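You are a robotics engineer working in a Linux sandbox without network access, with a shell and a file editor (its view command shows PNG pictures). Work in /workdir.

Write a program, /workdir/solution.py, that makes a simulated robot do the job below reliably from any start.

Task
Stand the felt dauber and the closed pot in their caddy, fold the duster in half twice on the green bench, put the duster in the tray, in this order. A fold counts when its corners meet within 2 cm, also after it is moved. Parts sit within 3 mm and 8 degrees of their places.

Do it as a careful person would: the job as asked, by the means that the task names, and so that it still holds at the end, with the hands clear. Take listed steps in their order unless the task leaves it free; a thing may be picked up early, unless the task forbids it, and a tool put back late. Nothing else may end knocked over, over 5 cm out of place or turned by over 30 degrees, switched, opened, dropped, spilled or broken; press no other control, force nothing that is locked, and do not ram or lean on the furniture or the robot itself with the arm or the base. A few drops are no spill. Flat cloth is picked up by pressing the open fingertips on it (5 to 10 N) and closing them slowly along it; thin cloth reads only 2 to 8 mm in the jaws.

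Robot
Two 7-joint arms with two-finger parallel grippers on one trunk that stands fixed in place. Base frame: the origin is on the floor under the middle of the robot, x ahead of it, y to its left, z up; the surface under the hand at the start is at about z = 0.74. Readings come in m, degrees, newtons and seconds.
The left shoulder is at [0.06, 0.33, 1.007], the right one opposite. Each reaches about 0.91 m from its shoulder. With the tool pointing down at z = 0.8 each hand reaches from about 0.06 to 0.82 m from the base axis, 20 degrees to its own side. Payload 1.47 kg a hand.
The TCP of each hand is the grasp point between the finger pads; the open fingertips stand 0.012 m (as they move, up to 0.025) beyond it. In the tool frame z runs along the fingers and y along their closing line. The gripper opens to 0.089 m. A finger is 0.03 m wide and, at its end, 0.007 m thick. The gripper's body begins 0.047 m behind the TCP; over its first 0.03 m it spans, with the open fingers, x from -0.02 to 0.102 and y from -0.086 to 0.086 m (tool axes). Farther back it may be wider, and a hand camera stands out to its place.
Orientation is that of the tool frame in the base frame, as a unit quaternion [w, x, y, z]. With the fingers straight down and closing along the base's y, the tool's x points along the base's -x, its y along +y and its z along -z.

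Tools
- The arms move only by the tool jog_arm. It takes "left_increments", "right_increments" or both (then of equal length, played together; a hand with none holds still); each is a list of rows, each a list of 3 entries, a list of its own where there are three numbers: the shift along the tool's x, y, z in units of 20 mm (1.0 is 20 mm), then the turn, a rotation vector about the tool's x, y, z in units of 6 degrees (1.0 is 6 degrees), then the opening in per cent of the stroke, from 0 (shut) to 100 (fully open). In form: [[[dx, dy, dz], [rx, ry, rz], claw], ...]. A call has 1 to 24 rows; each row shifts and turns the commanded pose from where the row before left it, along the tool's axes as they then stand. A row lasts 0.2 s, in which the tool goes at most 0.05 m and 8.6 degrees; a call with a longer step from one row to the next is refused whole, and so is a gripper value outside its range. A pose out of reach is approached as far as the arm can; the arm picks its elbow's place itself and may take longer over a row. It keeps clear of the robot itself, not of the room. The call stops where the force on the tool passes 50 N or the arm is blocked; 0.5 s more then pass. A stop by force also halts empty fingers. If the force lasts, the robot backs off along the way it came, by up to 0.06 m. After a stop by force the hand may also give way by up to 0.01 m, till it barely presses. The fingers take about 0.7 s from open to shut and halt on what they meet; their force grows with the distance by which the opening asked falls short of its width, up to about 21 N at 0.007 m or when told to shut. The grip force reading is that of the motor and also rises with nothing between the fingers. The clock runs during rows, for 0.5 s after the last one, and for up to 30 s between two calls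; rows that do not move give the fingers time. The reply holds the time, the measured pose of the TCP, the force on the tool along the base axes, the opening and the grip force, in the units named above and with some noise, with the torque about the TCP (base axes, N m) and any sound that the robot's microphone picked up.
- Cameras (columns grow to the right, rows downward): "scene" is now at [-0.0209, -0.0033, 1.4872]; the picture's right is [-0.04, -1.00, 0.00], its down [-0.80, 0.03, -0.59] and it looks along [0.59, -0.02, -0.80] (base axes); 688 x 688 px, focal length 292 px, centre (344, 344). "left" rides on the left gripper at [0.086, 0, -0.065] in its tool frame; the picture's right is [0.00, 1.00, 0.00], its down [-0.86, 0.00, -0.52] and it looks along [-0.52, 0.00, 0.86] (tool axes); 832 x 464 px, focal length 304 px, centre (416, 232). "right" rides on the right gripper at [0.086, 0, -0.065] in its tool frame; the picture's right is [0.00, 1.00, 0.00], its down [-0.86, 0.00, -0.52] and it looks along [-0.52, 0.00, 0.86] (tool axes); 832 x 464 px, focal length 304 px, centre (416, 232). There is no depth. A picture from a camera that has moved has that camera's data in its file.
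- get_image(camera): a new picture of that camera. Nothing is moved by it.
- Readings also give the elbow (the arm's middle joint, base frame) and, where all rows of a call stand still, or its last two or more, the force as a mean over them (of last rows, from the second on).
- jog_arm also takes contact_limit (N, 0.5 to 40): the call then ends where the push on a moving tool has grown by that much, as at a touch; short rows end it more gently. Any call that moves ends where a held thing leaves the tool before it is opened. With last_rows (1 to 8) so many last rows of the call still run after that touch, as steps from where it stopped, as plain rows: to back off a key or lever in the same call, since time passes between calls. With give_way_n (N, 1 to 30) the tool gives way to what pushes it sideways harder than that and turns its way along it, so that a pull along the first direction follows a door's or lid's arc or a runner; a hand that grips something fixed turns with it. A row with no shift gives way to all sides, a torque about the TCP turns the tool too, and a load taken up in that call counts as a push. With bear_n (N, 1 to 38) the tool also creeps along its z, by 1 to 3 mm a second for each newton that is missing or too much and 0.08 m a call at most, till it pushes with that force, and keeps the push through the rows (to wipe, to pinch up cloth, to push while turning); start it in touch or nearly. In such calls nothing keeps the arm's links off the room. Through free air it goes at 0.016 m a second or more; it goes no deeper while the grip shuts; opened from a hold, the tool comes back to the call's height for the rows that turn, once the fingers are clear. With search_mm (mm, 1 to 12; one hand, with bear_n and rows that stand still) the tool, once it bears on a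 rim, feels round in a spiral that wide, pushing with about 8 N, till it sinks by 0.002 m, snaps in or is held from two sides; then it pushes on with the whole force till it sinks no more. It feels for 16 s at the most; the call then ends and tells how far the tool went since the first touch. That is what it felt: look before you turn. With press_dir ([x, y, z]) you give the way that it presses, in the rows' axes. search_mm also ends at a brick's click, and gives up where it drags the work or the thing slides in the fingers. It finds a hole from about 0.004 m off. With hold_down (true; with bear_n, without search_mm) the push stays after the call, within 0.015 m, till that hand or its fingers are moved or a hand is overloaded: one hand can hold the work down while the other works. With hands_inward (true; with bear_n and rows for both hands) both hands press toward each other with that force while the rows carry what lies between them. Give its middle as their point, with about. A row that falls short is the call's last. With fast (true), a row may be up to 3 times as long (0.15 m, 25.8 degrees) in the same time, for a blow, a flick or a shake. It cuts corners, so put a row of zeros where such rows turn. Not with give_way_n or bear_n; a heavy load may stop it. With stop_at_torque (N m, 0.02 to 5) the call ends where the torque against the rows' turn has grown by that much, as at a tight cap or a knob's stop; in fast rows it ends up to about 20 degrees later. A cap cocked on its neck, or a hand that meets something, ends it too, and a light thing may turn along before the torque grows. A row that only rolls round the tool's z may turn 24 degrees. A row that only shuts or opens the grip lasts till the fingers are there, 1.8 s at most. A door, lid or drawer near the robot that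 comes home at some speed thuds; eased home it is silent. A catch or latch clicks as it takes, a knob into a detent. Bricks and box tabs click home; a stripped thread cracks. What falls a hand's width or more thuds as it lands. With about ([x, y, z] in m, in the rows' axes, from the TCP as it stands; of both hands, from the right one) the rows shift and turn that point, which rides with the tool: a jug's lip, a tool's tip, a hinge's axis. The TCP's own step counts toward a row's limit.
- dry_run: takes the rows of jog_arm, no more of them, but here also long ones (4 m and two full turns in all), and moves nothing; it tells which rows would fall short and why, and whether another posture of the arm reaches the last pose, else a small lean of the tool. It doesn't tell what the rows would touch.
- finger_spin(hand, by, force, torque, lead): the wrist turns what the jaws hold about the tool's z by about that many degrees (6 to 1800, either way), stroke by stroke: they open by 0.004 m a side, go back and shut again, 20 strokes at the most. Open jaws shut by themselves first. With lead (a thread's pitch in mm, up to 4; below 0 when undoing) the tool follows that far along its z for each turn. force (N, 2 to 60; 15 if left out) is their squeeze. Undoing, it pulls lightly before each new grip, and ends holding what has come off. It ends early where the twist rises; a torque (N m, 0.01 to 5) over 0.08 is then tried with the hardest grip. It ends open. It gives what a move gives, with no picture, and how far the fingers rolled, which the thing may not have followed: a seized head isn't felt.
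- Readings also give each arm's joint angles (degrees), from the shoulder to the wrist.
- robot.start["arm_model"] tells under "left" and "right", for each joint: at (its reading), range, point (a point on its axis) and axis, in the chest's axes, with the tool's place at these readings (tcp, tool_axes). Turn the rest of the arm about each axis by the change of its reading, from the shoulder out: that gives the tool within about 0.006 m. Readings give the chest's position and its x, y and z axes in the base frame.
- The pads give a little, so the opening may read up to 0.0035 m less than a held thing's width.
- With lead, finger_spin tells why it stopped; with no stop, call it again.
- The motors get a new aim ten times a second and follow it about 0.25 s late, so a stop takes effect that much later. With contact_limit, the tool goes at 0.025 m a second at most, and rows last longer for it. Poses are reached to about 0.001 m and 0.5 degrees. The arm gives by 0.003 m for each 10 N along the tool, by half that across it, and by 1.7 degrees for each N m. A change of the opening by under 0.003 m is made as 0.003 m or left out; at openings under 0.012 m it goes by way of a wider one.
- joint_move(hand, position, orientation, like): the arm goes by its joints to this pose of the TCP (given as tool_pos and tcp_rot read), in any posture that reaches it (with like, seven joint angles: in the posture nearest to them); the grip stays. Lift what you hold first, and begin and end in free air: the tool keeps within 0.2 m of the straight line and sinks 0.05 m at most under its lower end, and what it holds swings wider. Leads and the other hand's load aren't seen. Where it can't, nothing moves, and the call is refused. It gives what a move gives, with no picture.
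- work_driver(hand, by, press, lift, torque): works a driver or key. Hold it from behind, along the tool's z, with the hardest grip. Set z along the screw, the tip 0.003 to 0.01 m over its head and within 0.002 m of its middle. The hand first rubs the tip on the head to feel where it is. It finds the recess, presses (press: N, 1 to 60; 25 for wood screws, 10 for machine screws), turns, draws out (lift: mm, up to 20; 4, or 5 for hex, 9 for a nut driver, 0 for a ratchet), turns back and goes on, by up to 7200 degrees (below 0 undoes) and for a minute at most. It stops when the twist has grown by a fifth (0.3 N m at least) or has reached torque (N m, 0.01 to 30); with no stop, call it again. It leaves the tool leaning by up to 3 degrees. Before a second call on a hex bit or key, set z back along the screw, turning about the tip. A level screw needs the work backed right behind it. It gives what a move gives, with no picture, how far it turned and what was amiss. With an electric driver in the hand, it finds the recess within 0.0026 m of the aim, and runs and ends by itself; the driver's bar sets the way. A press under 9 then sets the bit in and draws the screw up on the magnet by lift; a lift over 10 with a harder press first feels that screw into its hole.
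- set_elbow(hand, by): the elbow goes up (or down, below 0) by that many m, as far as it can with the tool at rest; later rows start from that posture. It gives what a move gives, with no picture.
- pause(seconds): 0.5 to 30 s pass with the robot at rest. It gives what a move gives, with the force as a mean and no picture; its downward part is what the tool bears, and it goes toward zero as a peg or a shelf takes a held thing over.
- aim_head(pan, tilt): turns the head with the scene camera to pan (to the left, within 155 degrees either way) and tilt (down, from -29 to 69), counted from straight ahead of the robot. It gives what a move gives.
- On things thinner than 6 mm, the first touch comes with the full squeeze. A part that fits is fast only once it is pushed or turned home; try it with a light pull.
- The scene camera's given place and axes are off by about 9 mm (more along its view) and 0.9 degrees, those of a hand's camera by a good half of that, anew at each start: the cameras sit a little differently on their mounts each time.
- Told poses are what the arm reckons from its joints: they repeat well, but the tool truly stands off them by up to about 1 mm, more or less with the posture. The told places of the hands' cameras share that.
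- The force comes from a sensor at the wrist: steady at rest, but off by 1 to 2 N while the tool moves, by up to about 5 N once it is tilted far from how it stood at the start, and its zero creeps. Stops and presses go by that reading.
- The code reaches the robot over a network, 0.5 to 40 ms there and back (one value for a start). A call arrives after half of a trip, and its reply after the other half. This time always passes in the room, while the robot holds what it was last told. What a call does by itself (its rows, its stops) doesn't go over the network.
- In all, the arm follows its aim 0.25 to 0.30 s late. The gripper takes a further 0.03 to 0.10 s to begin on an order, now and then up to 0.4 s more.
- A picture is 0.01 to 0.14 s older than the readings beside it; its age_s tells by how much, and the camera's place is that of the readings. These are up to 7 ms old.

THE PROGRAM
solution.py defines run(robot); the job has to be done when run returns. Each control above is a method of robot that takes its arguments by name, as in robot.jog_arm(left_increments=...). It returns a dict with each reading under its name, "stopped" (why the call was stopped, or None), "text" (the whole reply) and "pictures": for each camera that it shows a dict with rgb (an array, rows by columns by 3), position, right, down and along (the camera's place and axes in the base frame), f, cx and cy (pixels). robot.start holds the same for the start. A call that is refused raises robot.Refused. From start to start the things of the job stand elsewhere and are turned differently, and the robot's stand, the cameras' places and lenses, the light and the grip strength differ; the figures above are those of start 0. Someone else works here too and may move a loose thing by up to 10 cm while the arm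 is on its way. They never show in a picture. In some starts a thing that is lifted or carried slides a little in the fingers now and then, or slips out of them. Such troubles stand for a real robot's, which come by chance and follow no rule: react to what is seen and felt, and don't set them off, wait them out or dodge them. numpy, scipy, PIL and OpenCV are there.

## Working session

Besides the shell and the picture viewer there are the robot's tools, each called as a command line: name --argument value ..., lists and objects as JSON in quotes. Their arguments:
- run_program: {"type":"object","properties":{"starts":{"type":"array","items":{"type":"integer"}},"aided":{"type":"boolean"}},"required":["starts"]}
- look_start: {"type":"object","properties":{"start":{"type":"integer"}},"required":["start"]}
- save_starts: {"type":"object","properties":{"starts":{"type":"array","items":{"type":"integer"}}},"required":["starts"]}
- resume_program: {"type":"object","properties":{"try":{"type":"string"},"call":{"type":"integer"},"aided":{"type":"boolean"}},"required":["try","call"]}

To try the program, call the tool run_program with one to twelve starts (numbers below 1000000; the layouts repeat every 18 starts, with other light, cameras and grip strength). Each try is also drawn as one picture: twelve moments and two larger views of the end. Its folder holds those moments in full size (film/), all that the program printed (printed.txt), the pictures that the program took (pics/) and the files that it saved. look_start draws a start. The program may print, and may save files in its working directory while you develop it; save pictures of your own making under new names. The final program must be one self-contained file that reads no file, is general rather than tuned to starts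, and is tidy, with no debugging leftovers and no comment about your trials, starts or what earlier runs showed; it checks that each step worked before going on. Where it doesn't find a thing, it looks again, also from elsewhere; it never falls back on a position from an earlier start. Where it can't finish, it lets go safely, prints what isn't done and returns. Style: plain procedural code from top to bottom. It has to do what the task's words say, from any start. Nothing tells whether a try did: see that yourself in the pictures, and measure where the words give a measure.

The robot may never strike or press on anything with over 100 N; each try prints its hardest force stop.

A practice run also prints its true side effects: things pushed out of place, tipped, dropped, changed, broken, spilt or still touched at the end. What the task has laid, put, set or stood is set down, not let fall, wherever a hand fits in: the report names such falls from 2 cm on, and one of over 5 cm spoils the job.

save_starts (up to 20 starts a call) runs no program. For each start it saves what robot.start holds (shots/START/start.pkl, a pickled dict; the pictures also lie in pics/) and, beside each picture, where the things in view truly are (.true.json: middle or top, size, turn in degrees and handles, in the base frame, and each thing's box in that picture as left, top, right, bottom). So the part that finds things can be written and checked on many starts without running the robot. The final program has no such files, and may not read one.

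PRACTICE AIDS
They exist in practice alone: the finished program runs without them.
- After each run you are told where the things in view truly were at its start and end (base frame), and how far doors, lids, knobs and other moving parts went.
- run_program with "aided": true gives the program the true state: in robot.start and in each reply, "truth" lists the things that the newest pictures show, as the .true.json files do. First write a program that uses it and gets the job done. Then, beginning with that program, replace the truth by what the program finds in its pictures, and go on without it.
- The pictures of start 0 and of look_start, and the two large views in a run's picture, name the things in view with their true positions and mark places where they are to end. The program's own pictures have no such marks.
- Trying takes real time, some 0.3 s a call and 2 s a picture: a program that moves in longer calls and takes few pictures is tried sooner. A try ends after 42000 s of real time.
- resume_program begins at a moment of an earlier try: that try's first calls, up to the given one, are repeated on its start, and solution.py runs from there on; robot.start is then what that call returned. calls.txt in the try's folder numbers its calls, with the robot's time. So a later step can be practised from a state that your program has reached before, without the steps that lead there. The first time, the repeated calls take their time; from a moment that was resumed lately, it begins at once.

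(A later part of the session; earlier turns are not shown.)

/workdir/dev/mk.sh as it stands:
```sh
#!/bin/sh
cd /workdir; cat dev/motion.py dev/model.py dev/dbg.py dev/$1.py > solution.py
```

View /workdir/dev/v.jpg

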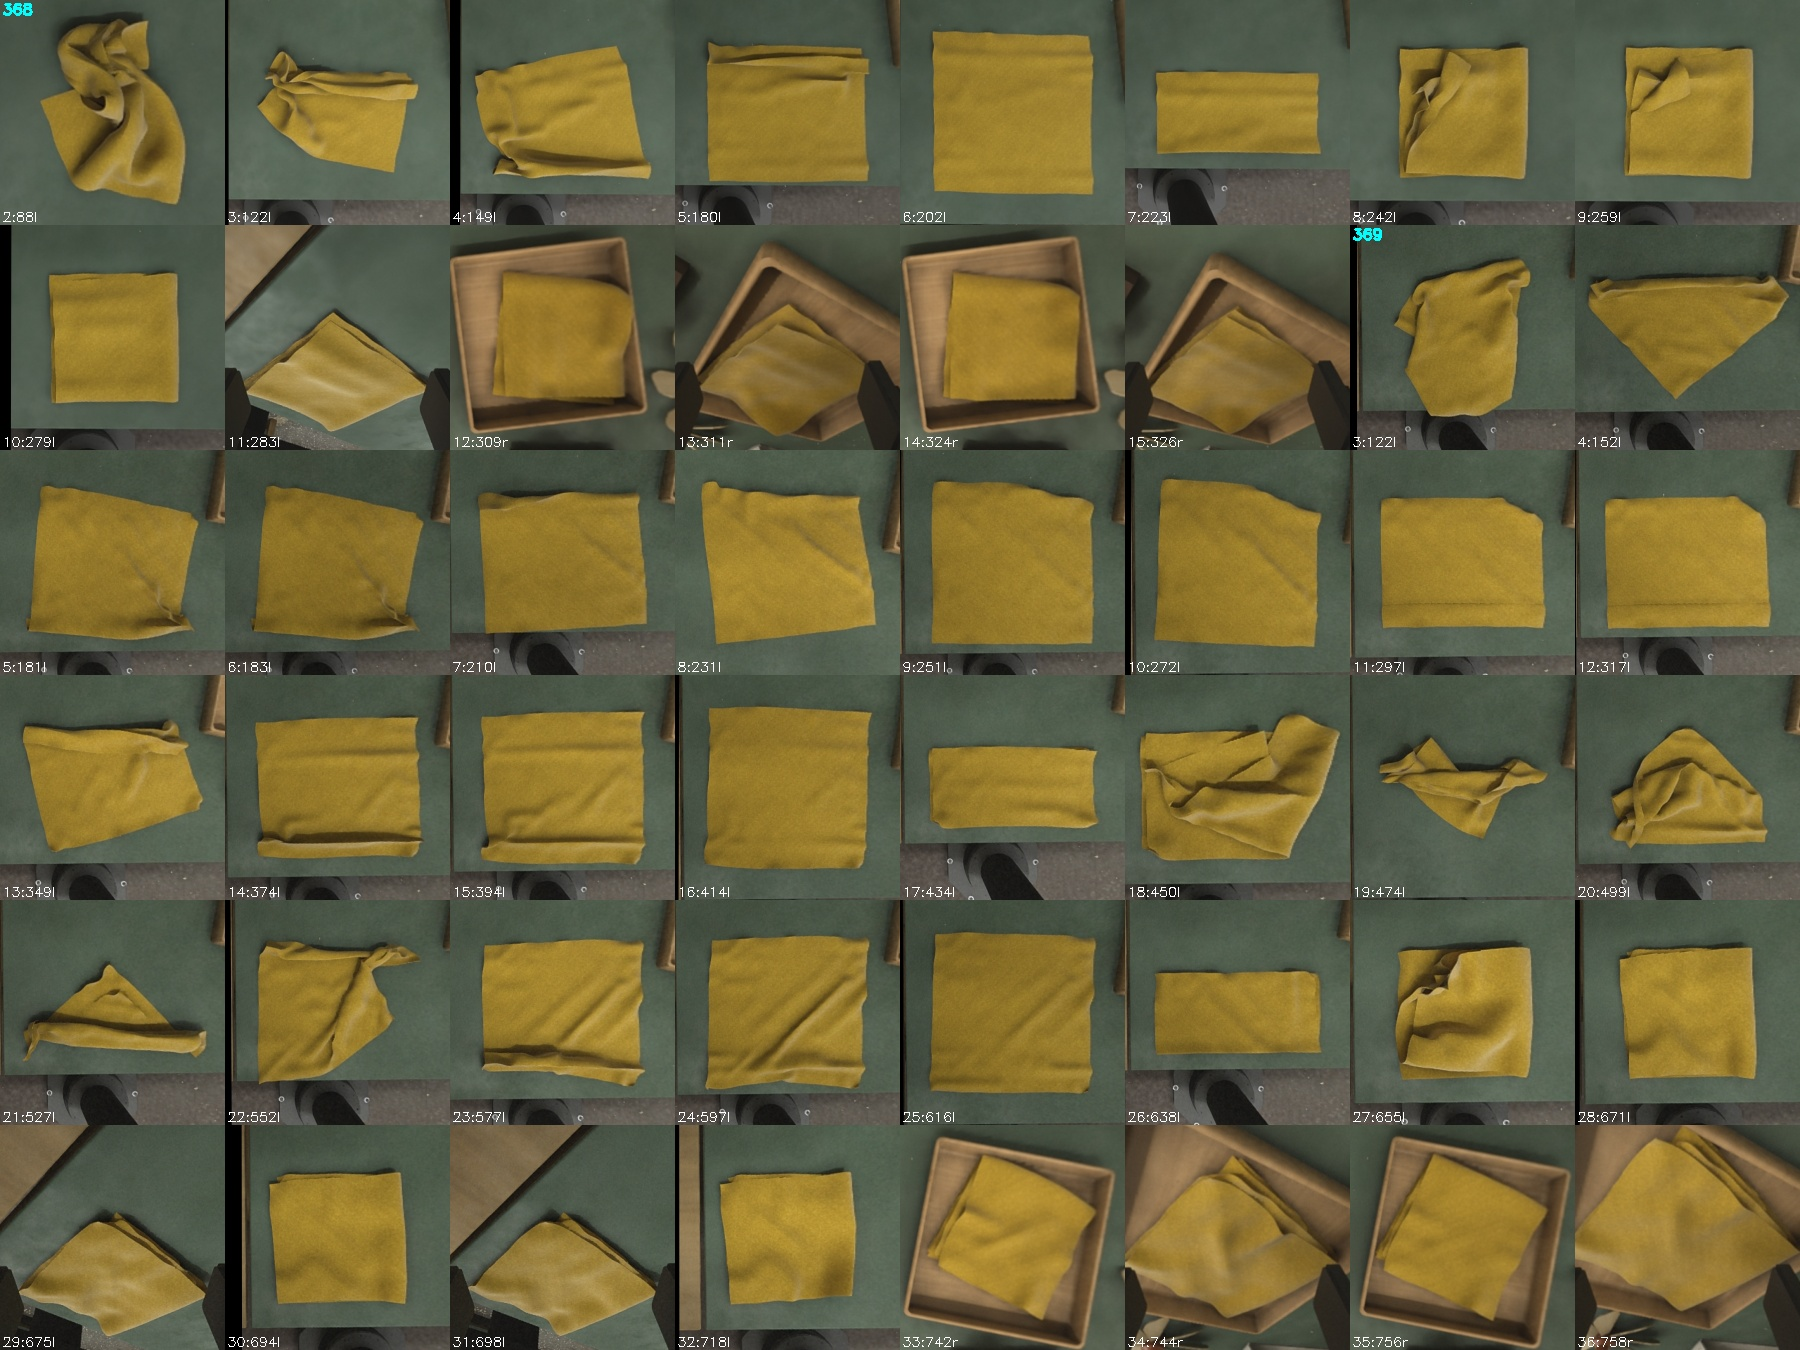

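```bash
cd /workdir/src; wc -l *.py; cat mk.sh; cat ../dev/eh.py; grep -n "^def " d_cloth.py e_main.py
```

```text
  219 a_motion.py
  224 b_sight.py
  145 c_parts.py
  670 d_cloth.py
   58 e.py
   54 e_main.py
  109 z_dev.py
 1479 total
#!/bin/sh
cd /workdir/src
if [ "$1" = final ]; then cat [a-e]_*.py > ../solution.py; else cat [a-e]_*.py z_*.py $1 > ../solution.py; fi
python3 -m pyflakes ../solution.py 2>/dev/null || python3 -m py_compile ../solution.py
import re
s=open('d_cloth.py').read()
def R(a,b):
    global s
    assert s.count(a)==1,(s.count(a),a); s=s.replace(a,b)
def FN(name,new):
    global s
    m=re.search(r'^def %s\(.*?(?=^(def |# ---)|\Z)'%name,s,re.S|re.M); s=s[:m.start()]+(new.strip('\n')+'\n\n\n' if new else '')+s[m.end():]
d_cloth.py:11:def area(outline):
d_cloth.py:15:def cover(outline):
d_cloth.py:19:def mark_out():
d_cloth.py:26:def trace_duster(view, centre, z):
d_cloth.py:43:def see_duster(centre, z=1.12):
d_cloth.py:62:def vertices(outline):
d_cloth.py:70:def cramped(spot):
d_cloth.py:74:def by_hand(a, b):
d_cloth.py:79:def nearer_hand(spot):
d_cloth.py:83:def strain(hand, spot, line=None):
d_cloth.py:88:def best_edge(outline, inward=None):
d_cloth.py:108:def sides_of(outline):
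d_cloth.py:121:def side_facing(outline, way):
d_cloth.py:128:def lies_as(outline, measures, slack, stray=1):
d_cloth.py:134:def is_strip(outline):
d_cloth.py:140:def is_square(outline):
d_cloth.py:145:def closed_corner(outline):
d_cloth.py:152:def layer_edges(light):
d_cloth.py:163:def stagger(outline):
d_cloth.py:189:def is_smooth(outline):
d_cloth.py:197:def corner_gap(outline):
d_cloth.py:207:def from_tray(points):
d_cloth.py:214:def has_cloth(hand):
d_cloth.py:218:def share(gap):
d_cloth.py:222:def tips_at(hand, spot, height, lean=(0, 0), yaw=None, grip=None, line=None):
d_cloth.py:229:def level_lean(hand, spot, along):
d_cloth.py:235:def straddle(hand, spot, along, gap):
d_cloth.py:242:def touch(hands):
d_cloth.py:251:def gather(hands, force, most):
d_cloth.py:262:def pinch(hands, force=8, most=STROKE):
d_cloth.py:276:def pinch_edge(hand, edge, inward, depth, most):
d_cloth.py:310:def brush(hand, pinned, way):
d_cloth.py:322:def release(hands, opening=30):
d_cloth.py:329:def drape(hand, end, way):
d_cloth.py:339:def abandon():
d_cloth.py:348:def pair_turn():
d_cloth.py:352:def hover_pair(a, b, opening):
d_cloth.py:361:def carry_pair(steps, span=None, step=0.025, lean=(0, 0), **options):
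d_cloth.py:368:def lift_pair(first, spot, z):
d_cloth.py:375:def stretch():
d_cloth.py:383:def shake_out(outline):
d_cloth.py:398:def spread(outline, a, b, top_only, over):
d_cloth.py:421:def tug(outline, way):
d_cloth.py:436:def ears(outline):
d_cloth.py:453:def is_flat(outline):
d_cloth.py:461:def draw_out(outline):
d_cloth.py:471:def lay_flat(outline):
d_cloth.py:502:def fold_sheet(outline):
d_cloth.py:531:def fold_strip(outline, depth, aside):
d_cloth.py:551:def pat(outline):
d_cloth.py:563:def iron(outline):
d_cloth.py:570:def fold_duster():
d_cloth.py:595:def tow_path(start, middle, slant, run_in):
d_cloth.py:610:def toil(path):
d_cloth.py:618:def take_corner(outline):
d_cloth.py:631:def draw_in(middle):
d_cloth.py:644:def see_in_tray():
d_cloth.py:655:def lay_in_tray(outline):
e_main.py:5:def begin(robot):
e_main.py:16:def do_job():
e_main.py:36:def set_down(hand):
e_main.py:44:def run(robot):
```

```bash
cd /workdir/src; cat d_cloth.py | sed -n 1,2000p | awk '/^def pat|^def iron|^def is_smooth|^def fold_duster|^def fold_twice|^def second_fold|^def mend/{p=1} p{print}' | head -420; cat e_main.py
```

```text
def is_smooth(outline):
    """True if the last overview shows no dark folds in the middle of the folded duster."""
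    middles = sides_of(outline)[0]
    light, grid = chart(S['view'], S['view']['colour'][..., 2], middles.mean(0), 0.09, BENCH + 0.006, 0.001)
    inner = (abs((grid[..., :2] - middles.mean(0)) @ np.array([unit(a) for a in middles[:2] - middles[2:]]).T) < 0.05).all(-1)
    return np.sum(inner & (cv2.GaussianBlur(light, (0, 0), 4) - cv2.GaussianBlur(light, (0, 0), 1) > 0.07)) < 200


def corner_gap(outline):
    """How far apart the corners of the duster are, if it lies folded twice.

    A top half that is too long shows in its measures, which are less sure where a wall of the tray may lift an edge.
    """
    if is_square(outline) and lies_as(outline, EDGE / 2 - 0.002, 0.014 if from_tray(outline) < 0.15 else 0.01, 0.024) and is_smooth(outline):
        return length(stagger(outline))
    return EDGE


def from_tray(points):
    """How far these points reach from the tray's middle toward any of its walls."""
    return abs((points - AT['tray'][:2]) @ heading(AT['tray'][3] + np.array([0, 90]))).max()


# ---------------------------------------------------------------- touching the duster

def has_cloth(hand):
    return 0.0008 <= width(hand) < 0.03


def share(gap):
    return gap / STROKE * 100


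def tips_at(hand, spot, height, lean=(0, 0), yaw=None, grip=None, line=None):
    """The pose that has the shut fingertips at this height over a spot."""
    pose = pose_of(hand, spot, BENCH + height + TIP, yaw, lean, grip)
    pose[:3] = np.r_[spot, BENCH + height] - TIP * frame(leaned(hand, pose, line))[:, 2]
    return leaned(hand, pose, line)


def level_lean(hand, spot, along):
    """The lean that reaches a spot and keeps fingers level that are apart along a direction; none, if that takes too much."""
    lean = leaned(hand, pose_of(hand, spot, 0.86, 0, (0, 0)), left_of(along))[4:6]
    return lean if length(lean) < 22 else np.zeros(2)


def straddle(hand, spot, along, gap):
    """Brings the fingers over a spot, level with each other and a gap apart along a direction."""
    park(OTHER[hand])
    yaw = nearest(bearing(along) + 90, 180 * SIDE[hand], 180)
    return hover(hand, spot, 0.85, yaw, share(gap), level_lean(hand, spot, along))


def touch(hands):
    """Lowers the fingertips till they touch. Gives the loads that were felt just before."""
    travel({hand: [pose_of(hand, z=BENCH + 0.055)] for hand in hands}, rest=2)
    idle = [load(hand) for hand in hands]
    for hand in hands:
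        move(hand, z=BENCH + 0.008, step=0.005, contact_limit=3)
    return idle


def gather(hands, force, most):
    """Presses the fingertips on the cloth and shuts them along it. A bunch thicker than most lies crosswise and is gripped anew."""
    parts = np.r_[1, 1, 1, np.linspace(1, 0, 8), 0, 0]
    play({hand: [pose_of(hand, grip=AIM[hand][6] * part) for part in parts] for hand in hands}, bear_n=force)
    for hand in hands:
        for lighter in (4, 3):
            if width(hand) > most:
                play({hand: [pose_of(hand, grip=share(0.02))] * 2}, bear_n=10)
                play({hand: [pose_of(hand, grip=share(gap)) for gap in (0.012, 0.006, 0, 0, 0)]}, bear_n=lighter)


def pinch(hands, force=8, most=STROKE):
    """Comes down on the cloth and gathers it, again where the fingers stay empty. True if each hand has it."""
    start = {hand: pose_of(hand, z=BENCH + 0.055) for hand in hands}
    for _ in range(2):
        travel({hand: [pose_of(hand, z=BENCH + 0.055), start[hand]] for hand in hands})
        touch(hands)
        gather(hands, force, most)
        hands = [hand for hand in hands if not has_cloth(hand)]
        if not hands:
            return True
        force = 10
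    return False


def pinch_edge(hand, edge, inward, depth, most):
    """Pins all layers with one finger and pushes their edge up to it with the other.

    A bunch thicker than most lies crosswise and is gripped anew. True if the hand has a good hold.
    """
    span, tilt = depth + 0.007, 1.5
    if not straddle(hand, edge + inward * (depth - span / 2), inward, span):
        return False
    roll = AIM[hand][4:6].copy()
    move(hand, lean=roll + tilt * inward)
    idle = touch([hand])[0]
    for _ in range(3):
        play({hand: [pose_of(hand, lean=roll + tilt * inward)] * 5}, bear_n=10)
        force, torque = load(hand) - idle
        uneven = -(torque[:2] @ left_of(inward) + 0.02 * force[:2] @ inward) / max(force[2], 5) / (span + 0.007) - 0.05
        if abs(uneven) < 0.15:
            break
        tilt += 1.6 * np.clip(uneven, -0.5, 0.5)
    pinned = AIM[hand][:2] + inward * span / 2

    def drawn_to(gaps):
        return {hand: [pose_of(hand, pinned - inward * gap / 2, lean=roll + tilt * span / max(gap, 0.02) * inward, grip=share(gap)) for gap in gaps]}

    play(drawn_to(np.r_[np.linspace(span, 0, 9)[1:], 0, 0]), bear_n=10)
    for force in (4, 3):
        if width(hand) > most:
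            play(drawn_to([0.02, 0.02]), bear_n=10)
            play(drawn_to([0.012, 0.006, 0, 0, 0]), bear_n=force)
    if has_cloth(hand) and width(hand) < most + 0.002:
        return True
    release([hand], share(span))
    return False


def brush(hand, pinned, way):
    """Pins the cloth with one finger and strokes it with the other, which opens what is folded back on top."""
    if straddle(hand, pinned + 0.003 * way, way, 0.006):
        touch([hand])
        play({hand: [AIM[hand]] * 4}, bear_n=8)
        start = AIM[hand].copy()
        for gaps in (np.linspace(0.006, 0.084, 14), (0.084, 0.084)):
            if play({hand: [pose_of(hand, start[:2] + (gap / 2 - 0.003) * way, grip=share(gap)) for gap in gaps]}, bear_n=8):
                break
    rise(hand, 0.86)


def release(hands, opening=30):
    """Opens the fingers where they are and lifts them clear."""
    travel({hand: [pose_of(hand, grip=opening)] for hand in hands}, rest=1)
    for hand in hands:
        rise(hand, 0.86)


def drape(hand, end, way):
    """Lowers cloth that hangs from one hand along a slope, so that it trails behind the hand, and lets go."""
    steps = ((-0.2, AIM[hand][2]), (-0.12, min(AIM[hand][2], 0.92)), (0, BENCH + 0.035))
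    for _ in range(2):
        if travel({hand: [leaned(hand, pose_of(hand, end + s * way, z, lean=(0, 0))) for s, z in steps]}, 0.025) or not has_cloth(hand):
            break
    release([hand])
    S['hem'] = np.zeros(2)


def abandon():
    """After a grip is lost: lays down on the patch what a hand still holds."""
    keeper = next((hand for hand in SIDE if has_cloth(hand) and AIM[hand][2] > 0.8), None)
    release([hand for hand in SIDE if hand != keeper])
    if keeper:
        park(OTHER[keeper])
        drape(keeper, S['patch'] - [0.11, 0], heading(180))


def pair_turn():
    return nearest(bearing(AIM['left'] - AIM['right']), 60)


def hover_pair(a, b, opening):
    """Brings the hands over two spots, with their fingers closing across the line between them. True if they got there."""
    a, b = by_hand(a, b)
    turn = nearest(bearing(a - b), 60)
    leans = [level_lean(hand, spot, heading(turn + 90)) for hand, spot in zip(SIDE, (a, b))]
    return (hover('left', a, 0.85, turn + 180, opening, leans[0]) and hover('right', b - [0, 0.15], 0.85, turn - 180, opening)
            and hover('right', b, 0.85, AIM['right'][3], lean=leans[1]))


def carry_pair(steps, span=None, step=0.025, lean=(0, 0), **options):
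    """Moves both hands as one through steps of (middle, z, turn, opening); a z of None keeps the height. True if they got through."""
    span, now = span or length((AIM['left'] - AIM['right'])[:2]), pair_turn()
    return travel({hand: [leaned(hand, pose_of(hand, middle + side * span / 2 * heading(turn), z, AIM[hand][3] + turn - now, lean, grip))
                          for middle, z, turn, grip in steps] for hand, side in SIDE.items()}, step, **options)


def lift_pair(first, spot, z):
    """Lifts the cloth to the first height, then on to z over a spot, with the hands side by side."""
    middle, turn = (AIM['left'] + AIM['right'])[:2] / 2, pair_turn()
    steps = [(middle + t * (spot - middle), first + (z - first) * min(1.5 * t, 1), turn + t * (90 - turn), 0) for t in np.linspace(0, 1, 7)]
    return carry_pair(steps + steps[-1:] * 3) and all(map(has_cloth, SIDE))


def stretch():
    """Draws the hands apart till the cloth between them is taut. The span to go on with, or None if a hand has lost it."""
    travel({hand: [pose_of(hand, (AIM[hand][0], S['patch'][1] + side * 0.2))] for hand, side in SIDE.items()}, 0.005, contact_limit=2.5)
    return length((pos('left') - pos('right'))[:2]) - 0.007 if all(map(has_cloth, SIDE)) else None


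# ---------------------------------------------------------------- spreading the duster

def shake_out(outline):
    """Lifts the duster by a single layer, so that it falls open, and lays it on the patch."""
    points = sorted(vertices(outline), key=lambda v: v[1])
    spots = [outline[i] + (0.03 if angle < 70 else 0.055) * halving for i, angle, halving in points]
    spots = sorted([spot for spot in spots if not cramped(spot)] or [outline.mean(0)],
                   key=lambda spot: sum(length(spot - tried).min() < 0.03 for tried in S['in vain']))[:3]
    for spot in spots:
        S['in vain'].append(np.array([spot]))
        hand = nearer_hand(spot)
        if straddle(hand, spot, left_of(unit(spot - shoulder(hand)[:2])), 0.04) and pinch([hand], 6) and (width(hand) < 0.005 or spot is spots[-1]):
            rise(hand, 1.15)
            return drape(hand, S['patch'] - [0.11, 0], heading(180))
        release([hand])


def spread(outline, a, b, top_only, over):
    """Takes the duster by two vertices, stretches it in the air and draws it down on the patch, turned over if that is asked.

    The edge that was held lands pointing forward, with a pleat behind it.
    """
    inward = left_of(unit(outline[b[0]] - outline[a[0]]))
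    deep, opening, *hold = (0.013, 45, 6) if top_only else (0.005, 55, 8) if cover(outline) < 0.5 else (0.026, 45, 8, 0.0055)
    if not (hover_pair(*[outline[i] + 0.029 * halving + deep * inward for i, _, halving in (a, b)], opening) and pinch(SIDE, *hold)):
        return release(SIDE)
    way = heading(0 if (inward @ left_of(heading(pair_turn())) > 0) != over else 180)
    end = np.array([0.615 if way[0] > 0 else np.clip(S['corner'][0] + 0.15, 0.44, 0.48), S['patch'][1]])
    span = lift_pair(0.82, end - 0.26 * way, 1.06) and stretch()
    slope, landing = ([(end + s * way, z, 90, 0) for s, z in steps] for steps in (
        ((-0.27, 1.04), (-0.24, 0.99), (-0.12, 0.895)), ((-0.01, 0.815), (0.008, 0.81), (0, 0.774))))
    if not (span and carry_pair(slope, span) and carry_pair(landing, span, 0.018, 25 * way)):
        return abandon()
    for _ in range(2):
        if carry_pair([(end + s * way, z, 90, 25) for s, z in ((0, 0.775), (0, 0.775), (0, 0.775), (-0.025, 0.825))], span, 0.02, 25 * way):
            break
    release(SIDE, 25)
    S['hem'] = way


def tug(outline, way):
    """Slides the duster by the very edge that faces this way, which draws out pleats, and a hem under the opposite edge."""
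    middle, inward = side_facing(outline, way)
    along, depth = (outline - middle) @ left_of(inward), (outline - middle) @ inward
    spots = [middle + aside * left_of(inward) + (0.005 + depth[(abs(along - aside) < 0.012) & (depth < 0.1)].max(initial=-0.02)) * inward
             for aside in (-0.1, 0.1)]
    middle = np.mean(spots, 0)
    end = np.array([np.clip(middle[0] + 0.13 * way[0], max(S['corner'][0] + 0.015, 0.3), 0.76), S['patch'][1]])
    if (end - middle) @ way > 0.02 and hover_pair(*spots, 0):
        touch(SIDE)
        carry_pair([(middle, None, pair_turn(), 0)] * 2 + [(end, None, 90, 0)], step=0.018, bear_n=3)
        travel({hand: [pose_of(hand, z=BENCH + 0.045)] for hand in SIDE})
        release(SIDE, 45)


def ears(outline):
    """The corners of the open duster that are blunt or missing: the way each should point, its depth and whether it is turned up.

    A corner that is turned up shows a dark fold in the last overview, and one that is tucked under does not.
    """
    middles, found = sides_of(outline)[0], []
    inward = left_of(heading(bearing((np.roll(outline, -4, 0) - np.roll(outline, 4, 0)).T))).T
    border = outline + np.arange(0.003, 0.012, 0.002)[:, None, None] * inward
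    light = sample(S['view']['colour'], project(S['view'], np.insert(border, 2, BENCH + 0.002, 2)))[..., 2]
    for corner in middles + np.roll(middles, 1, 0) - middles.mean(0):
        way = unit(corner - middles.mean(0))
        short = (corner - outline) @ way
        if short.min() > 0.017 or np.ptp(outline[short < short.min() + 0.006] @ left_of(way)) > 0.028:
            found.append((way, short.min(), np.median(light) - light[:, short < short.min() + 0.015].min() > 0.26 + 12 * S['leeway']))
    return found


def is_flat(outline):
    """True if the duster lies open. Given leeway, small corners may be tucked under in a half that the first fold can open them in."""
    leeway, found = S['leeway'], ears(outline)
    return (cover(outline) > 0.975 - 3 * leeway and lies_as(outline, EDGE, 0.011 + leeway, 0.02 + leeway)
            and all(leeway and depth < 0.022 + leeway and not turned_up for _, depth, turned_up in found)
            and any(all(way @ heading(half) > 0 for way, _, _ in found) for half in (90, 180)))


def draw_out(outline):
    """Tugs a duster that is nearly open to and fro, for as long as that helps. Its outline, or None."""
    for sense, least in ((1, 0.72), (-1, 0.84), (1, 0.88)):
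        if outline is None or is_flat(outline) or cover(outline) < least:
            break
        tug(outline, sense * S['hem'])
        outline = see_duster(S['patch'])
    return outline


def lay_flat(outline):
    """Works on the duster till it lies flat and open. Its outline, or None.

    It is turned over where a corner stands up or a hem stays tucked under. Each round that leaves a flaw gives more leeway.
    """
    S['hem'], S['in vain'], fails, stuck = np.zeros(2), [], 0, 0
    while outline is not None and not is_flat(outline) and time_left() > 0:
        before, edge = outline, best_edge(outline)
        if not edge or fails == 3 or from_tray(outline) < 0.15:
            shake_out(outline)
            outline, fails = see_duster(S['patch']), 0
            continue
        over = (stuck >= 2 and cover(outline) > 0.74) or (cover(outline) > 0.97 and any(ear[2] for ear in ears(outline)))
        spread(outline, *edge, top_only=fails > 0 and cover(outline) < 0.6, over=over)
        outline = see_duster(S['patch'])
        if outline is None:
            break
        fails = fails + 1 if cover(outline) < min(cover(before) + 0.1, 0.7) else 0
        if length(outline.mean(0) - before.mean(0)) < 0.02:
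            S['in vain'].append(before[[edge[0][0], edge[1][0]]])
        if over:
            stuck = 0
        elif S['hem'].any():
            outline = draw_out(outline)
            if outline is not None and not is_flat(outline) and (cover(outline) > 0.9 or sides_of(outline)[1] < 0.02):
                stuck, S['leeway'] = stuck + 1, S['leeway'] + 0.003
    return outline if outline is not None and is_flat(outline) else None


# ---------------------------------------------------------------- folding the duster

def fold_sheet(outline):
    """Lifts the flat duster along a middle line, so that the halves hang together, and lays it down as a strip.

    Tucked corners are put in the half that lands below, where they fall open.
    """
    middles = sides_of(outline)[0]
    lines = [by_hand(a + 0.018 * unit(b - a), b + 0.018 * unit(a - b)) for a, b in zip(middles[:2], middles[2:])]
    flaws = [sum(map(strain, SIDE, (a, b))) - 6 * abs(unit(a - b)[0]) + 30 * sum(ear[0] @ left_of(b - a) > 0 for ear in ears(outline))
             for a, b in lines]
    for line in np.array(lines)[np.argsort(flaws)]:
        if hover_pair(*line, 50):
            break
        park('right')
    else:
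        return
    if not pinch(SIDE, most=0.004):
        return release(SIDE)
    way = heading(180)
    end = S['patch'] + 0.14 * way
    span = lift_pair(0.925, end - 0.28 * way, 0.925) and stretch()
    slope = ((-0.27, 0.905), (-0.17, 0.88), (-0.12, 0.85), (-0.06, 0.8), (-0.02, 0.775), (0, 0.772))
    if not (span and carry_pair([(end + s * way, z, 90, 0) for s, z in slope], span, 0.02)):
        return abandon()
    for _ in range(2):
        if carry_pair([(end + s * way, z, 90, 20) for s, z in ((0, 0.772), (0, 0.776), (0.04, 0.782), (0.04, 0.86))], step=0.02):
            break
    S['hem'] = np.zeros(2)


def fold_strip(outline, depth, aside):
    """Takes both layers at this depth from the strip's right end and carries them over in an arc to its left end.

    They land a little toward the open edges, since the tow into the tray shifts them the other way.
    """
    middles = sides_of(outline)[0]
    start, goal = sorted(middles[np.argmax(length(middles[:2] - middles[2:]))::2], key=lambda middle: middle[1])
    way = unit(goal - start)
    start, S['crease'] = start + aside * left_of(way), -way
    if not pinch_edge('left', start, way, depth, 0.007):
        return brush('left', start + 0.08 * way, -way)
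    radius, way = length(goal - start) / 2 - 0.007 - depth, heading(bearing(way) - 0.8)
    arc = [(radius * (1 - np.cos(a)), radius * np.sin(a), np.interp(a, [1.05, 2.6], [0, 30]), 0) for a in np.radians(np.r_[15:151:15, 162, 172])]
    off = [(2 * radius, 0.014, 30, 25)] * 3 + [(2 * radius + 0.025, 0.053, 30, 25), (2 * radius + 0.025, 0.078, 0, 25)]
    arc, off = ([tips_at('left', start + (depth + s) * way, height + 0.002, -lean * way, grip=grip) for s, height, lean, grip in steps] for steps in (arc, off))
    if travel({'left': arc}, 0.02) and not travel({'left': off}, 0.02):
        travel({'left': off[2:]}, 0.02)
    release(['left'])


def pat(outline):
    """Brushes the open side of the folded duster, which the grip has bent up, outward and presses it down."""
    edge, inward = side_facing(outline, -S['crease'])
    for aside in (0, 0.055):
        spot = edge + aside * left_of(inward)
        if straddle('left', spot + 0.075 * inward, left_of(inward), 0):
            travel({'left': [tips_at('left', spot + s * inward, height) for s, height in ((0.075, 0.018), (0.02, 0.012))]}, 0.015)
            move('left', z=BENCH + 0.008, step=0.005, contact_limit=3)
            play({'left': [AIM['left']] * 6}, bear_n=15)
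    rise('left', 0.86)


def iron(outline):
    """Strokes the upper half of the folded duster away from the last crease."""
    edge, inward = side_facing(outline, -S['crease'])
    for aside in (0, 0.055):
        brush('left', edge + aside * left_of(inward) + 0.095 * inward, -inward)


def fold_duster():
    """Spreads the duster and folds it twice, starting over where a step has gone wrong. Its outline when folded, or None."""
    outline, S['leeway'] = see_duster(S['patch']), 0
    while (outline := lay_flat(outline)) is not None:
        fold_sheet(outline)
        outline = see_duster(S['patch'])
        if not is_strip(outline):
            continue
        for depth, aside in ((0.042, 0), (0.047, -0.008), (0.039, 0.008)):
            if is_strip(outline):
                fold_strip(outline, depth, aside)
                outline = see_duster(S['patch'] + [-0.06, 0.08], 0.97)
        for smooth, limit in ((pat, 0.013), (iron, MEET)):
            if is_square(outline):
                smooth(outline)
                outline = see_duster(outline.mean(0), 0.97)
                if corner_gap(outline) < limit:
                    return outline
        if is_square(outline) and time_left() < ROUND:
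            return outline
    return None


# ---------------------------------------------------------------- the duster into the tray

def tow_path(start, middle, slant, run_in):
    """Spots and directions for a hand that tows the duster like a trailer, at a slant, toward the tray's far right corner.

    The nearer to its middle the duster is held, the sooner the hand stops.
    """
    across, outward = nearest(AT['tray'][3], -90, 90), unit(start - middle)
    way = heading(across + slant)
    goal = AT['tray'][:2] + 0.083 * heading(across + 0.75 * slant - 2) - (0.063 - length(start - middle)) * heading(across)
    first, last = start - 0.12 * outward, goal - 0.12 * way
    axle = BPoly(np.array([first, first + 0.05 * outward, last - run_in * way, last - run_in / 2 * way, last])[:, None], [0, 1])
    t = np.linspace(0, 1, 25) ** 1.5
    ways = axle(t, 1) / length(axle(t, 1))[:, None]
    return axle(t) + 0.12 * ways, ways



# ---------------------------------------------------------------- the job

def begin(robot):
    S.update(robot=robot, reply=robot.start, model=robot.start['arm_model'], chest=np.array(robot.start['chest position']))
    AT.clear()
    for hand, side in SIDE.items():
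        picture = robot.start['pictures'][hand]['rgb']
        S[hand + ' mount'], S[hand + ' green'] = find_mount(picture), bench_colour(picture)
        yaw = bearing(pos(hand) - shoulder(hand)) + side * (robot.start[hand + '_joint angles'][6] + 170)
        AIM[hand] = np.array([0, 0, 0, yaw, 0, 0, 100.])
        AIM[hand] = measured(hand)


def do_job():
    """Does the steps in their order. Gives what is not done, or None."""
    hover('left', (0.42, 0.42), 1.08, 270)
    S['corner'] = find_bench(look('left'))
    if not survey(['caddy', 'dauber', 'pot', 'lid', 'tray']):
        return 'nothing is put away, since the caddy, the tray or one of the parts was not found'
    for name in ('dauber', 'pot', 'lid'):
        if not stow(name):
            return f'the {name} is not in its place, and the steps after that are left'
    while time_left() > ROUND:
        survey(['tray'])
        mark_out()
        outline = fold_duster()
        if outline is None:
            return 'the duster is not folded and not in the tray'
        if lay_in_tray(outline):
            return next((f'the {name} has left its place' for name in ('dauber', 'lid') if not stow(name)), None)
    return 'the duster is not seen to lie in the tray with its corners together'


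def set_down(hand):
    """Lowers what the hand still holds till it bears, and lets go."""
    AIM[hand] = measured(hand)
    if 0.0008 < width(hand) < 0.06 and S['reply'][hand + '_grip_force'] > 3:
        move(hand, z=BENCH + TIP + 0.005, grip=0, step=0.005, contact_limit=4)
    release([hand], 100)


def run(robot):
    begin(robot)
    try:
        left_over = do_job()
    except robot.Refused as refusal:
        left_over = f'the job was broken off, since the robot refused a move ({refusal})'
        for hand in SIDE:
            set_down(hand)
    for hand in SIDE:
        park(hand)
    print(f'Not done: {left_over}.' if left_over else 'Done.')
```

```bash
cd /workdir; sed -n 610,670p src/d_cloth.py; cat dev/sum.sh; sed -n 1,109p src/z_dev.py | grep -n -i "gap\|iron\|pat" ; ls -d */ | head -20; grep -n "PATIENCE\|ROUND" src/*.py
```

```text
def toil(path):
    """How poor a tow is: for coming over the rim askew to the tray's diagonal and for passing close to the caddy."""
    spots, ways = path
    room = min(length(spots - 0.068 * ways - seat_of(name)[:2]).min() for name in ('pot', 'dauber'))
    askew = abs(nearest(bearing(ways.T) - AT['tray'][3] - 45, 0, 90))
    return np.interp([-0.1, -0.05, 0], -length(spots - spots[-1]), askew).mean() + 1000 * max(0.135 - room, 0)


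def take_corner(outline):
    """Grips the folded duster by its closed corner, anew where the jaws hold too little of it. Where its middle lies, or None."""
    for depth, least in ((0.056, 0.00325), (0.061, 0.00325), (0.052, 0.00325), (0.058, 0)):
        corner, outward = closed_corner(outline)
        if pinch_edge('right', corner, -outward, depth, 0.02) and width('right') > least:
            return sides_of(outline)[0].mean(0)
        release(['right'], 45)
        outline = see_duster(outline.mean(0), 0.97)
        if not is_square(outline):
            break
    return None


def draw_in(middle):
    """Tows the duster, which lies round this middle and is held by a corner, low over the rim into the tray and lets go."""
    spots, ways = min((tow_path(AIM['right'][:2], middle, slant, run_in)
                       for slant in (25, 30, 35, 40, 45) for run_in in np.arange(0.14, 0.27, 0.02)), key=toil)
    yaws = AIM['right'][3] + nearest(bearing(ways.T) - bearing(ways[0]), 0)
    heights = np.minimum(np.interp(length(spots - spots[-1]), [0, 0.04, 0.1], [0.022, 0.045, 0.06]), 0.015 + 0.3 * length(spots - spots[0]))
    if travel({'right': [tips_at('right', spot, height, yaw=yaw) for spot, height, yaw in zip(spots, heights, yaws)]}, 0.015):
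        for s, height, grip in ((0, 0.022, 25), (0.004, 0.036, 30), (0.03, 0.045, 40)):
            travel({'right': [tips_at('right', spots[-1] + s * ways[-1], height, grip=grip)]}, 0.015, rest=2)
    release(['right'], 40)
    S['crease'] = heading(bearing(ways[-1]) + 40)


def see_in_tray():
    """Looks at the duster in the tray and finds the tray anew. The duster's outline, or None."""
    outline = see_duster(AT['tray'][:2], 0.97)
    tray = find(S['view'], 'tray', AT['tray'], 0.05)
    if tray is None:
        survey(['tray'])
    else:
        AT['tray'] = tray
    return outline


def lay_in_tray(outline):
    """Brings the folded duster into the tray and strokes out ripples. True if it is seen there with its corners together."""
    middle = take_corner(outline)
    if middle is None:
        return False
    draw_in(middle)
    outline = see_in_tray()
    gap = corner_gap(outline)
    if gap > 0.016 and is_square(outline):
        outward = closed_corner(outline)[1]
        brush('right', sides_of(outline)[0].mean(0) + 0.045 * outward, -outward)
        outline = see_in_tray()
        gap = corner_gap(outline)
    return gap < MEET and from_tray(outline) < 0.145


r=$1; shift; for s in "$@"; do echo "== $s"; sed -n "/${FROM:-patch}/,\$p" /workdir/runs/${r}_start$s/log.txt | grep -v -E "find|seated|STOW|pinch True|patch|span|GAP [0-9][0-9]?$|drape|DO_JOB" | sed -E 's/^t([0-9]+) +(FOLD_SHEET|LAY_IN_TRAY.*)/\2@\1/; s/^t[0-9]+ +//; s/^T A//; s/STOP jog_arm stopped in row [0-9]+ \((.).*\): (.{14}).*/STOP\1:\2/; s/gather/g/; s/([lr])([0-9.]+)>\2/\1\2/g; s/(lift_pair|abandon|hover_pair|straddle).*/\1/; s/SPREAD/SP/; s/ +$//; s/ears (T|F)[a-z]*/e\1/; s/False/d/g; s/True/u/g; s/, /,/g' | tr '\n' '|'; echo; done
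20:def gaps():
25:    return 'gap %s top %.0f ' % ('%.0f' % g[-1] if g[-1] < 100 else '%.0f,%.0f' % tuple(g[:2]), t['top_z'] * 1000 - 740) + ''.join(mm(c - [0, 0, 0.74]) for c in C)
80:    S['k'] = len(DATA); tile(im, 't%.0f ' % S['reply']['time'] + txt); log('T', txt, gaps() if area(r) < 0.06 and stray < 0.04 else '')
89:def mark(tag): log('   ', tag, gaps().split('top')[-1])
91:for _n in ('spread', 'tug', 'shake_out', 'fold_sheet', 'fold_strip', 'pat', 'iron', 'centre_up', 'draw_in', 'lay_in_tray', 'do_job'):
92:    hook(_n, lambda r, *a, _n=_n, **k: log(_n.upper(), '' if r is None else r, gaps().split(' top')[0] if _n in ('comb',) else k.get('over') and 'OVER' or ''))
95:    log('STAG %.0f' % (1000 * length(r)), mm([-r @ -left_of(S['crease']), -r @ S['crease']]), gaps().split(' top')[0])
101:hook('mark_out', lambda r: log('patch', mm(S['patch']), mm(S['corner'])))
108:hook('corner_gap', lambda r, o: log('GAP %.0f' % (1000 * r)))
__pycache__/
dev/
pics/
runs/
shots/
src/
src_bak1/
src_bak10/
src_bak11/
src_bak12/
src_bak13/
src_bak14/
src_bak15/
src_bak16/
src_bak17/
src_bak18/
src_bak19/
src_bak2/
src_bak20/
src_bak3/
src/a_motion.py:16:PATIENCE = 1200  # seconds after which the duster is given up
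src/a_motion.py:51:    return PATIENCE - S['reply']['time']
src/d_cloth.py:8:ROUND = 550   # seconds that it takes to spread and fold the duster anew
src/d_cloth.py:588:        if is_square(outline) and time_left() < ROUND:
src/e_main.py:25:    while time_left() > ROUND:
```

```bash
cd /workdir/runs; for d in 18[3-8]_start*; do if [ -f $d/log.txt ] && grep -q "IRON" $d/log.txt; then echo "== $d"; grep -E "PAT|IRON|GAP|STAG|DRAW_IN|FOLD_STRIP|^t[0-9]+ +T .*gap" $d/log.txt | sed -E 's/^t[0-9]+ +//; s/ top .*//; s/ears [A-Za-z]*//; s/ +/ /g' | cut -c1-48 | awk '/PAT/{p=1} p' | tr '\n' '|' | cut -c1-620; echo; fi; done
```

```text
== 185_start340
PAT |T A0.27 161x163 s7 gap 18|STAG 14 (-0 14) gap 18|IRON |T A0.27 160x163 s4 gap 18|STAG 4 (4 0) gap 18|DRAW_IN |T A0.27 156x167 s11 gap 23|STAG 24 (22 -10) gap 23|T A0.27 157x166 s9 gap 24|STAG 30 (20 -22) gap 24|T A0.27 158x165 s9 gap 23|STAG 32 (20 -25) gap 23|

== 185_start343
PAT |T A0.26 159x159 s4 gap 16|STAG 15 (14 -6) gap 16|IRON |T A0.27 159x161 s4 gap 9|STAG 9 (7 -5) gap 9|T A0.25 157x158 s26 gap 10|DRAW_IN |T A0.25 153x163 s20 gap 20|STAG 17 (7 16) gap 20|T A0.25 156x160 s8 gap 8|STAG 5 (4 -4) gap 8|T A0.26 157x158 s7 gap 11|STAG 11 (9 -6) gap 11|

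== 186_start319
PAT |T A0.27 161x168 s20 gap 33|STAG 17 (-8 15) gap 33|IRON |T A0.28 161x170 s11 gap 33|STAG 7 (-3 6) gap 33|DRAW_IN |T A0.27 160x165 s7 gap 27|STAG 8 (-3 8) gap 27|

== 186_start321
PAT |T A0.27 161x162 s4 gap 16|IRON |T A0.27 160x161 s3 gap 18|STAG 8 (8 -1) gap 18|DRAW_IN |T A0.25 157x157 s11 gap 17|STAG 10 (10 -0) gap 17|

== 186_start342
PAT |T A0.26 159x160 s5 gap 18|STAG 17 (16 -6) gap 18|IRON |T A0.26 158x160 s6 gap 15|STAG 10 (10 1) gap 15|DRAW_IN |T A0.26 157x163 s12 gap 18|STAG 10 (7 7) gap 18|

== 186_start344
PAT |T A0.27 160x161 s4 gap 18|STAG 17 (15 -8) gap 18|IRON |T A0.27 160x161 s4 gap 13|STAG 14 (11 -8) gap 13|DRAW_IN |T A0.25 156x157 s9 gap 7|STAG 8 (3 -8) gap 7|

== 187_start352
PAT |STAG 21 (21 -3) |GAP 21|IRON |STAG 17 (17 -3) |GAP 17|DRAW_IN |STAG 14 (14 -0) |GAP 14|

== 187_start353
PAT |STAG 9 (-7 6) |GAP 9|DRAW_IN |STAG 6 (-3 5) |GAP 6|FOLD_STRIP |PAT |GAP 310|IRON |GAP 310|DRAW_IN |STAG 38 (2 38) |GAP 38|STAG 36 (-5 35) |GAP 36|GAP 310|

== 187_start354
PAT |STAG 18 (-10 15) |GAP 18|IRON |STAG 26 (15 -22) |GAP 26|FOLD_STRIP |PAT |STAG 10 (-8 6) |GAP 10|DRAW_IN |STAG 18 (-17 7) |GAP 18|STAG 21 (-20 6) |GAP 21|STAG 2 (1 -1) |GAP 2|

== 187_start355
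PAT |GAP 310|IRON |GAP 310|FOLD_STRIP |PAT |STAG 30 (12 -27) |GAP 30|IRON |STAG 31 (12 -29) |GAP 31|DRAW_IN |STAG 18 (17 -7) |GAP 18|STAG 20 (15 -12) |GAP 20|STAG 19 (15 -12) |GAP 19|

== 187_start356
PAT |STAG 5 (3 -4) |GAP 5|DRAW_IN |STAG 25 (-19 16) |GAP 25|GAP 310|GAP 310|FOLD_STRIP |PAT |GAP 310|IRON |GAP 310|FOLD_STRIP |PAT |STAG 16 (16 -1) |GAP 16|IRON |STAG 15 (13 -6) |GAP 15|DRAW_IN |GAP 310|GAP 310|GAP 310|

== 187_start359
PAT |STAG 18 (-1 18) |GAP 18|IRON |STAG 16 (-3 16) |GAP 16|DRAW_IN |GAP 310|STAG 20 (-9 18) |GAP 20|STAG 20 (-10 17) |GAP 20|FOLD_STRIP |PAT |STAG 9 (9 -2) |GAP 9|DRAW_IN |GAP 310|STAG 6 (4 3) |GAP 6|

== 188_start362
PAT |STAG 15 (-12 8) |GAP 15|IRON |STAG 14 (-13 5) |GAP 14|DRAW_IN |STAG 20 (19 -4) |GAP 20|STAG 18 (18 -5) |GAP 18|

== 188_start366
PAT |STAG 20 (-17 10) |GAP 20|IRON |STAG 10 (-7 6) |GAP 10|DRAW_IN |STAG 10 (8 6) |GAP 10|

== 188_start368
PAT |GAP 310|IRON |STAG 7 (7 -1) |GAP 7|DRAW_IN |STAG 22 (21 7) |GAP 22|STAG 11 (11 -3) |GAP 11|

== 188_start369
PAT |STAG 25 (15 -20) |GAP 25|IRON |STAG 26 (16 -21) |GAP 26|DRAW_IN |STAG 28 (22 -17) |GAP 28|STAG 26 (19 -18) |GAP 26|

== 188_start370
PAT |STAG 15 (-10 12) |GAP 15|IRON |STAG 16 (-10 12) |GAP 16|DRAW_IN |GAP 310|STAG 12 (-1 12) |GAP 12|
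```

```bash
cd /workdir/runs; grep -n "MEET" ../src/*.py | head -3; ls 188_start368; for d in 18[78]_start*; do echo -n "$d: "; grep -E "gather|PAT|IRON|GAP|DRAW_IN|FOLD_STRIP|FOLD_SHEET" $d/log.txt | sed -E 's/^t[0-9]+ +//; s/ +/ /g; s/gather //; s/([lr])([0-9.]+)>\2/\1\2/g' | awk '/FOLD_SHEET/{p=1; printf "\n    "; next} p{printf "%s|",$0}' | sed -E 's/\|l[0-9.>]+ r[0-9.>]+ ?//g; s/FOLD_STRIP /F2/g; s/GAP //g; s/ \|/|/g'; echo; done
```

```text
../src/d_cloth.py:7:MEET = 0.019  # how near the corners have to be seen to each other
../src/d_cloth.py:582:        for smooth, limit in ((pat, 0.013), (iron, MEET)):
../src/d_cloth.py:668:    return gap < MEET and from_tray(outline) < 0.145
calls.txt
close.pkl
data.pkl
dbg.jpg
film
film.png
log.txt
pics
printed.txt
solution.py
187_start348: 
187_start349: 
    F2|PAT|7|DRAW_IN|10|
187_start350: 
    F2|PAT|11|DRAW_IN|310|310|310|r4.4|r4.4|r10.8>3.6|
    F2|PAT|8|DRAW_IN|22|22|21|
187_start351: 
    F2|PAT|5|DRAW_IN|9|
187_start352: 
    F2|PAT|21|IRON|17|DRAW_IN|14|
187_start353: 
    F2|PAT|9|DRAW_IN|6|r0.0|r0.0|r7.6|r0.0|r6.7|r0.0|r2.0|l10.1|l2.5|r6.4>2.0|l7.3|l8.7|l7.3|
    F2|PAT|310|IRON|310|DRAW_IN|38|36|310|
187_start354: 
    F2|PAT|18|IRON|26|
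    F2|PAT|10|DRAW_IN|18|21|2|
187_start355: 
    F2|PAT|310|IRON|310|l0.0|l0.0|l0.0|l10.1|l2.4|l9.5|l4.9|
    F2|PAT|30|IRON|31|DRAW_IN|18|20|19|
187_start356: 
    F2|PAT|5|DRAW_IN|25|310|310|r2.1|
    F2|PAT|310|IRON|310|l0.0|l0.0|l4.6|
    F2|PAT|16|IRON|15|DRAW_IN|310|310|310|
187_start357: 
    F2|PAT|9|DRAW_IN|11|
187_start358: 
    F2|PAT|9|DRAW_IN|8|
187_start359: 
    F2|F2|PAT|18|IRON|16|DRAW_IN|310|20|20|r2.0|
    F2|PAT|9|DRAW_IN|310|6|
188_start360: 
    F2|PAT|6|DRAW_IN|17|17|
188_start361: 
    F2|PAT|6|DRAW_IN|4|
188_start362: 
    F2|F2|PAT|15|IRON|14|DRAW_IN|20|18|
188_start363: 
    F2|PAT|7|DRAW_IN|12|
188_start364: 
    F2|PAT|7|DRAW_IN|16|14|
188_start365: 
    F2|PAT|10|DRAW_IN|8|
188_start366: 
    F2|PAT|20|IRON|10|DRAW_IN|10|
188_start367: 
    F2|PAT|8|DRAW_IN|8|
188_start368: 
    F2|PAT|310|IRON|7|DRAW_IN|22|11|
188_start369: 
    F2|
    F2|PAT|25|IRON|26|DRAW_IN|28|26|
188_start370: 
    F2|F2|PAT|15|IRON|16|DRAW_IN|310|12|
188_start371: 
    F2|PAT|10|DRAW_IN|12|
```

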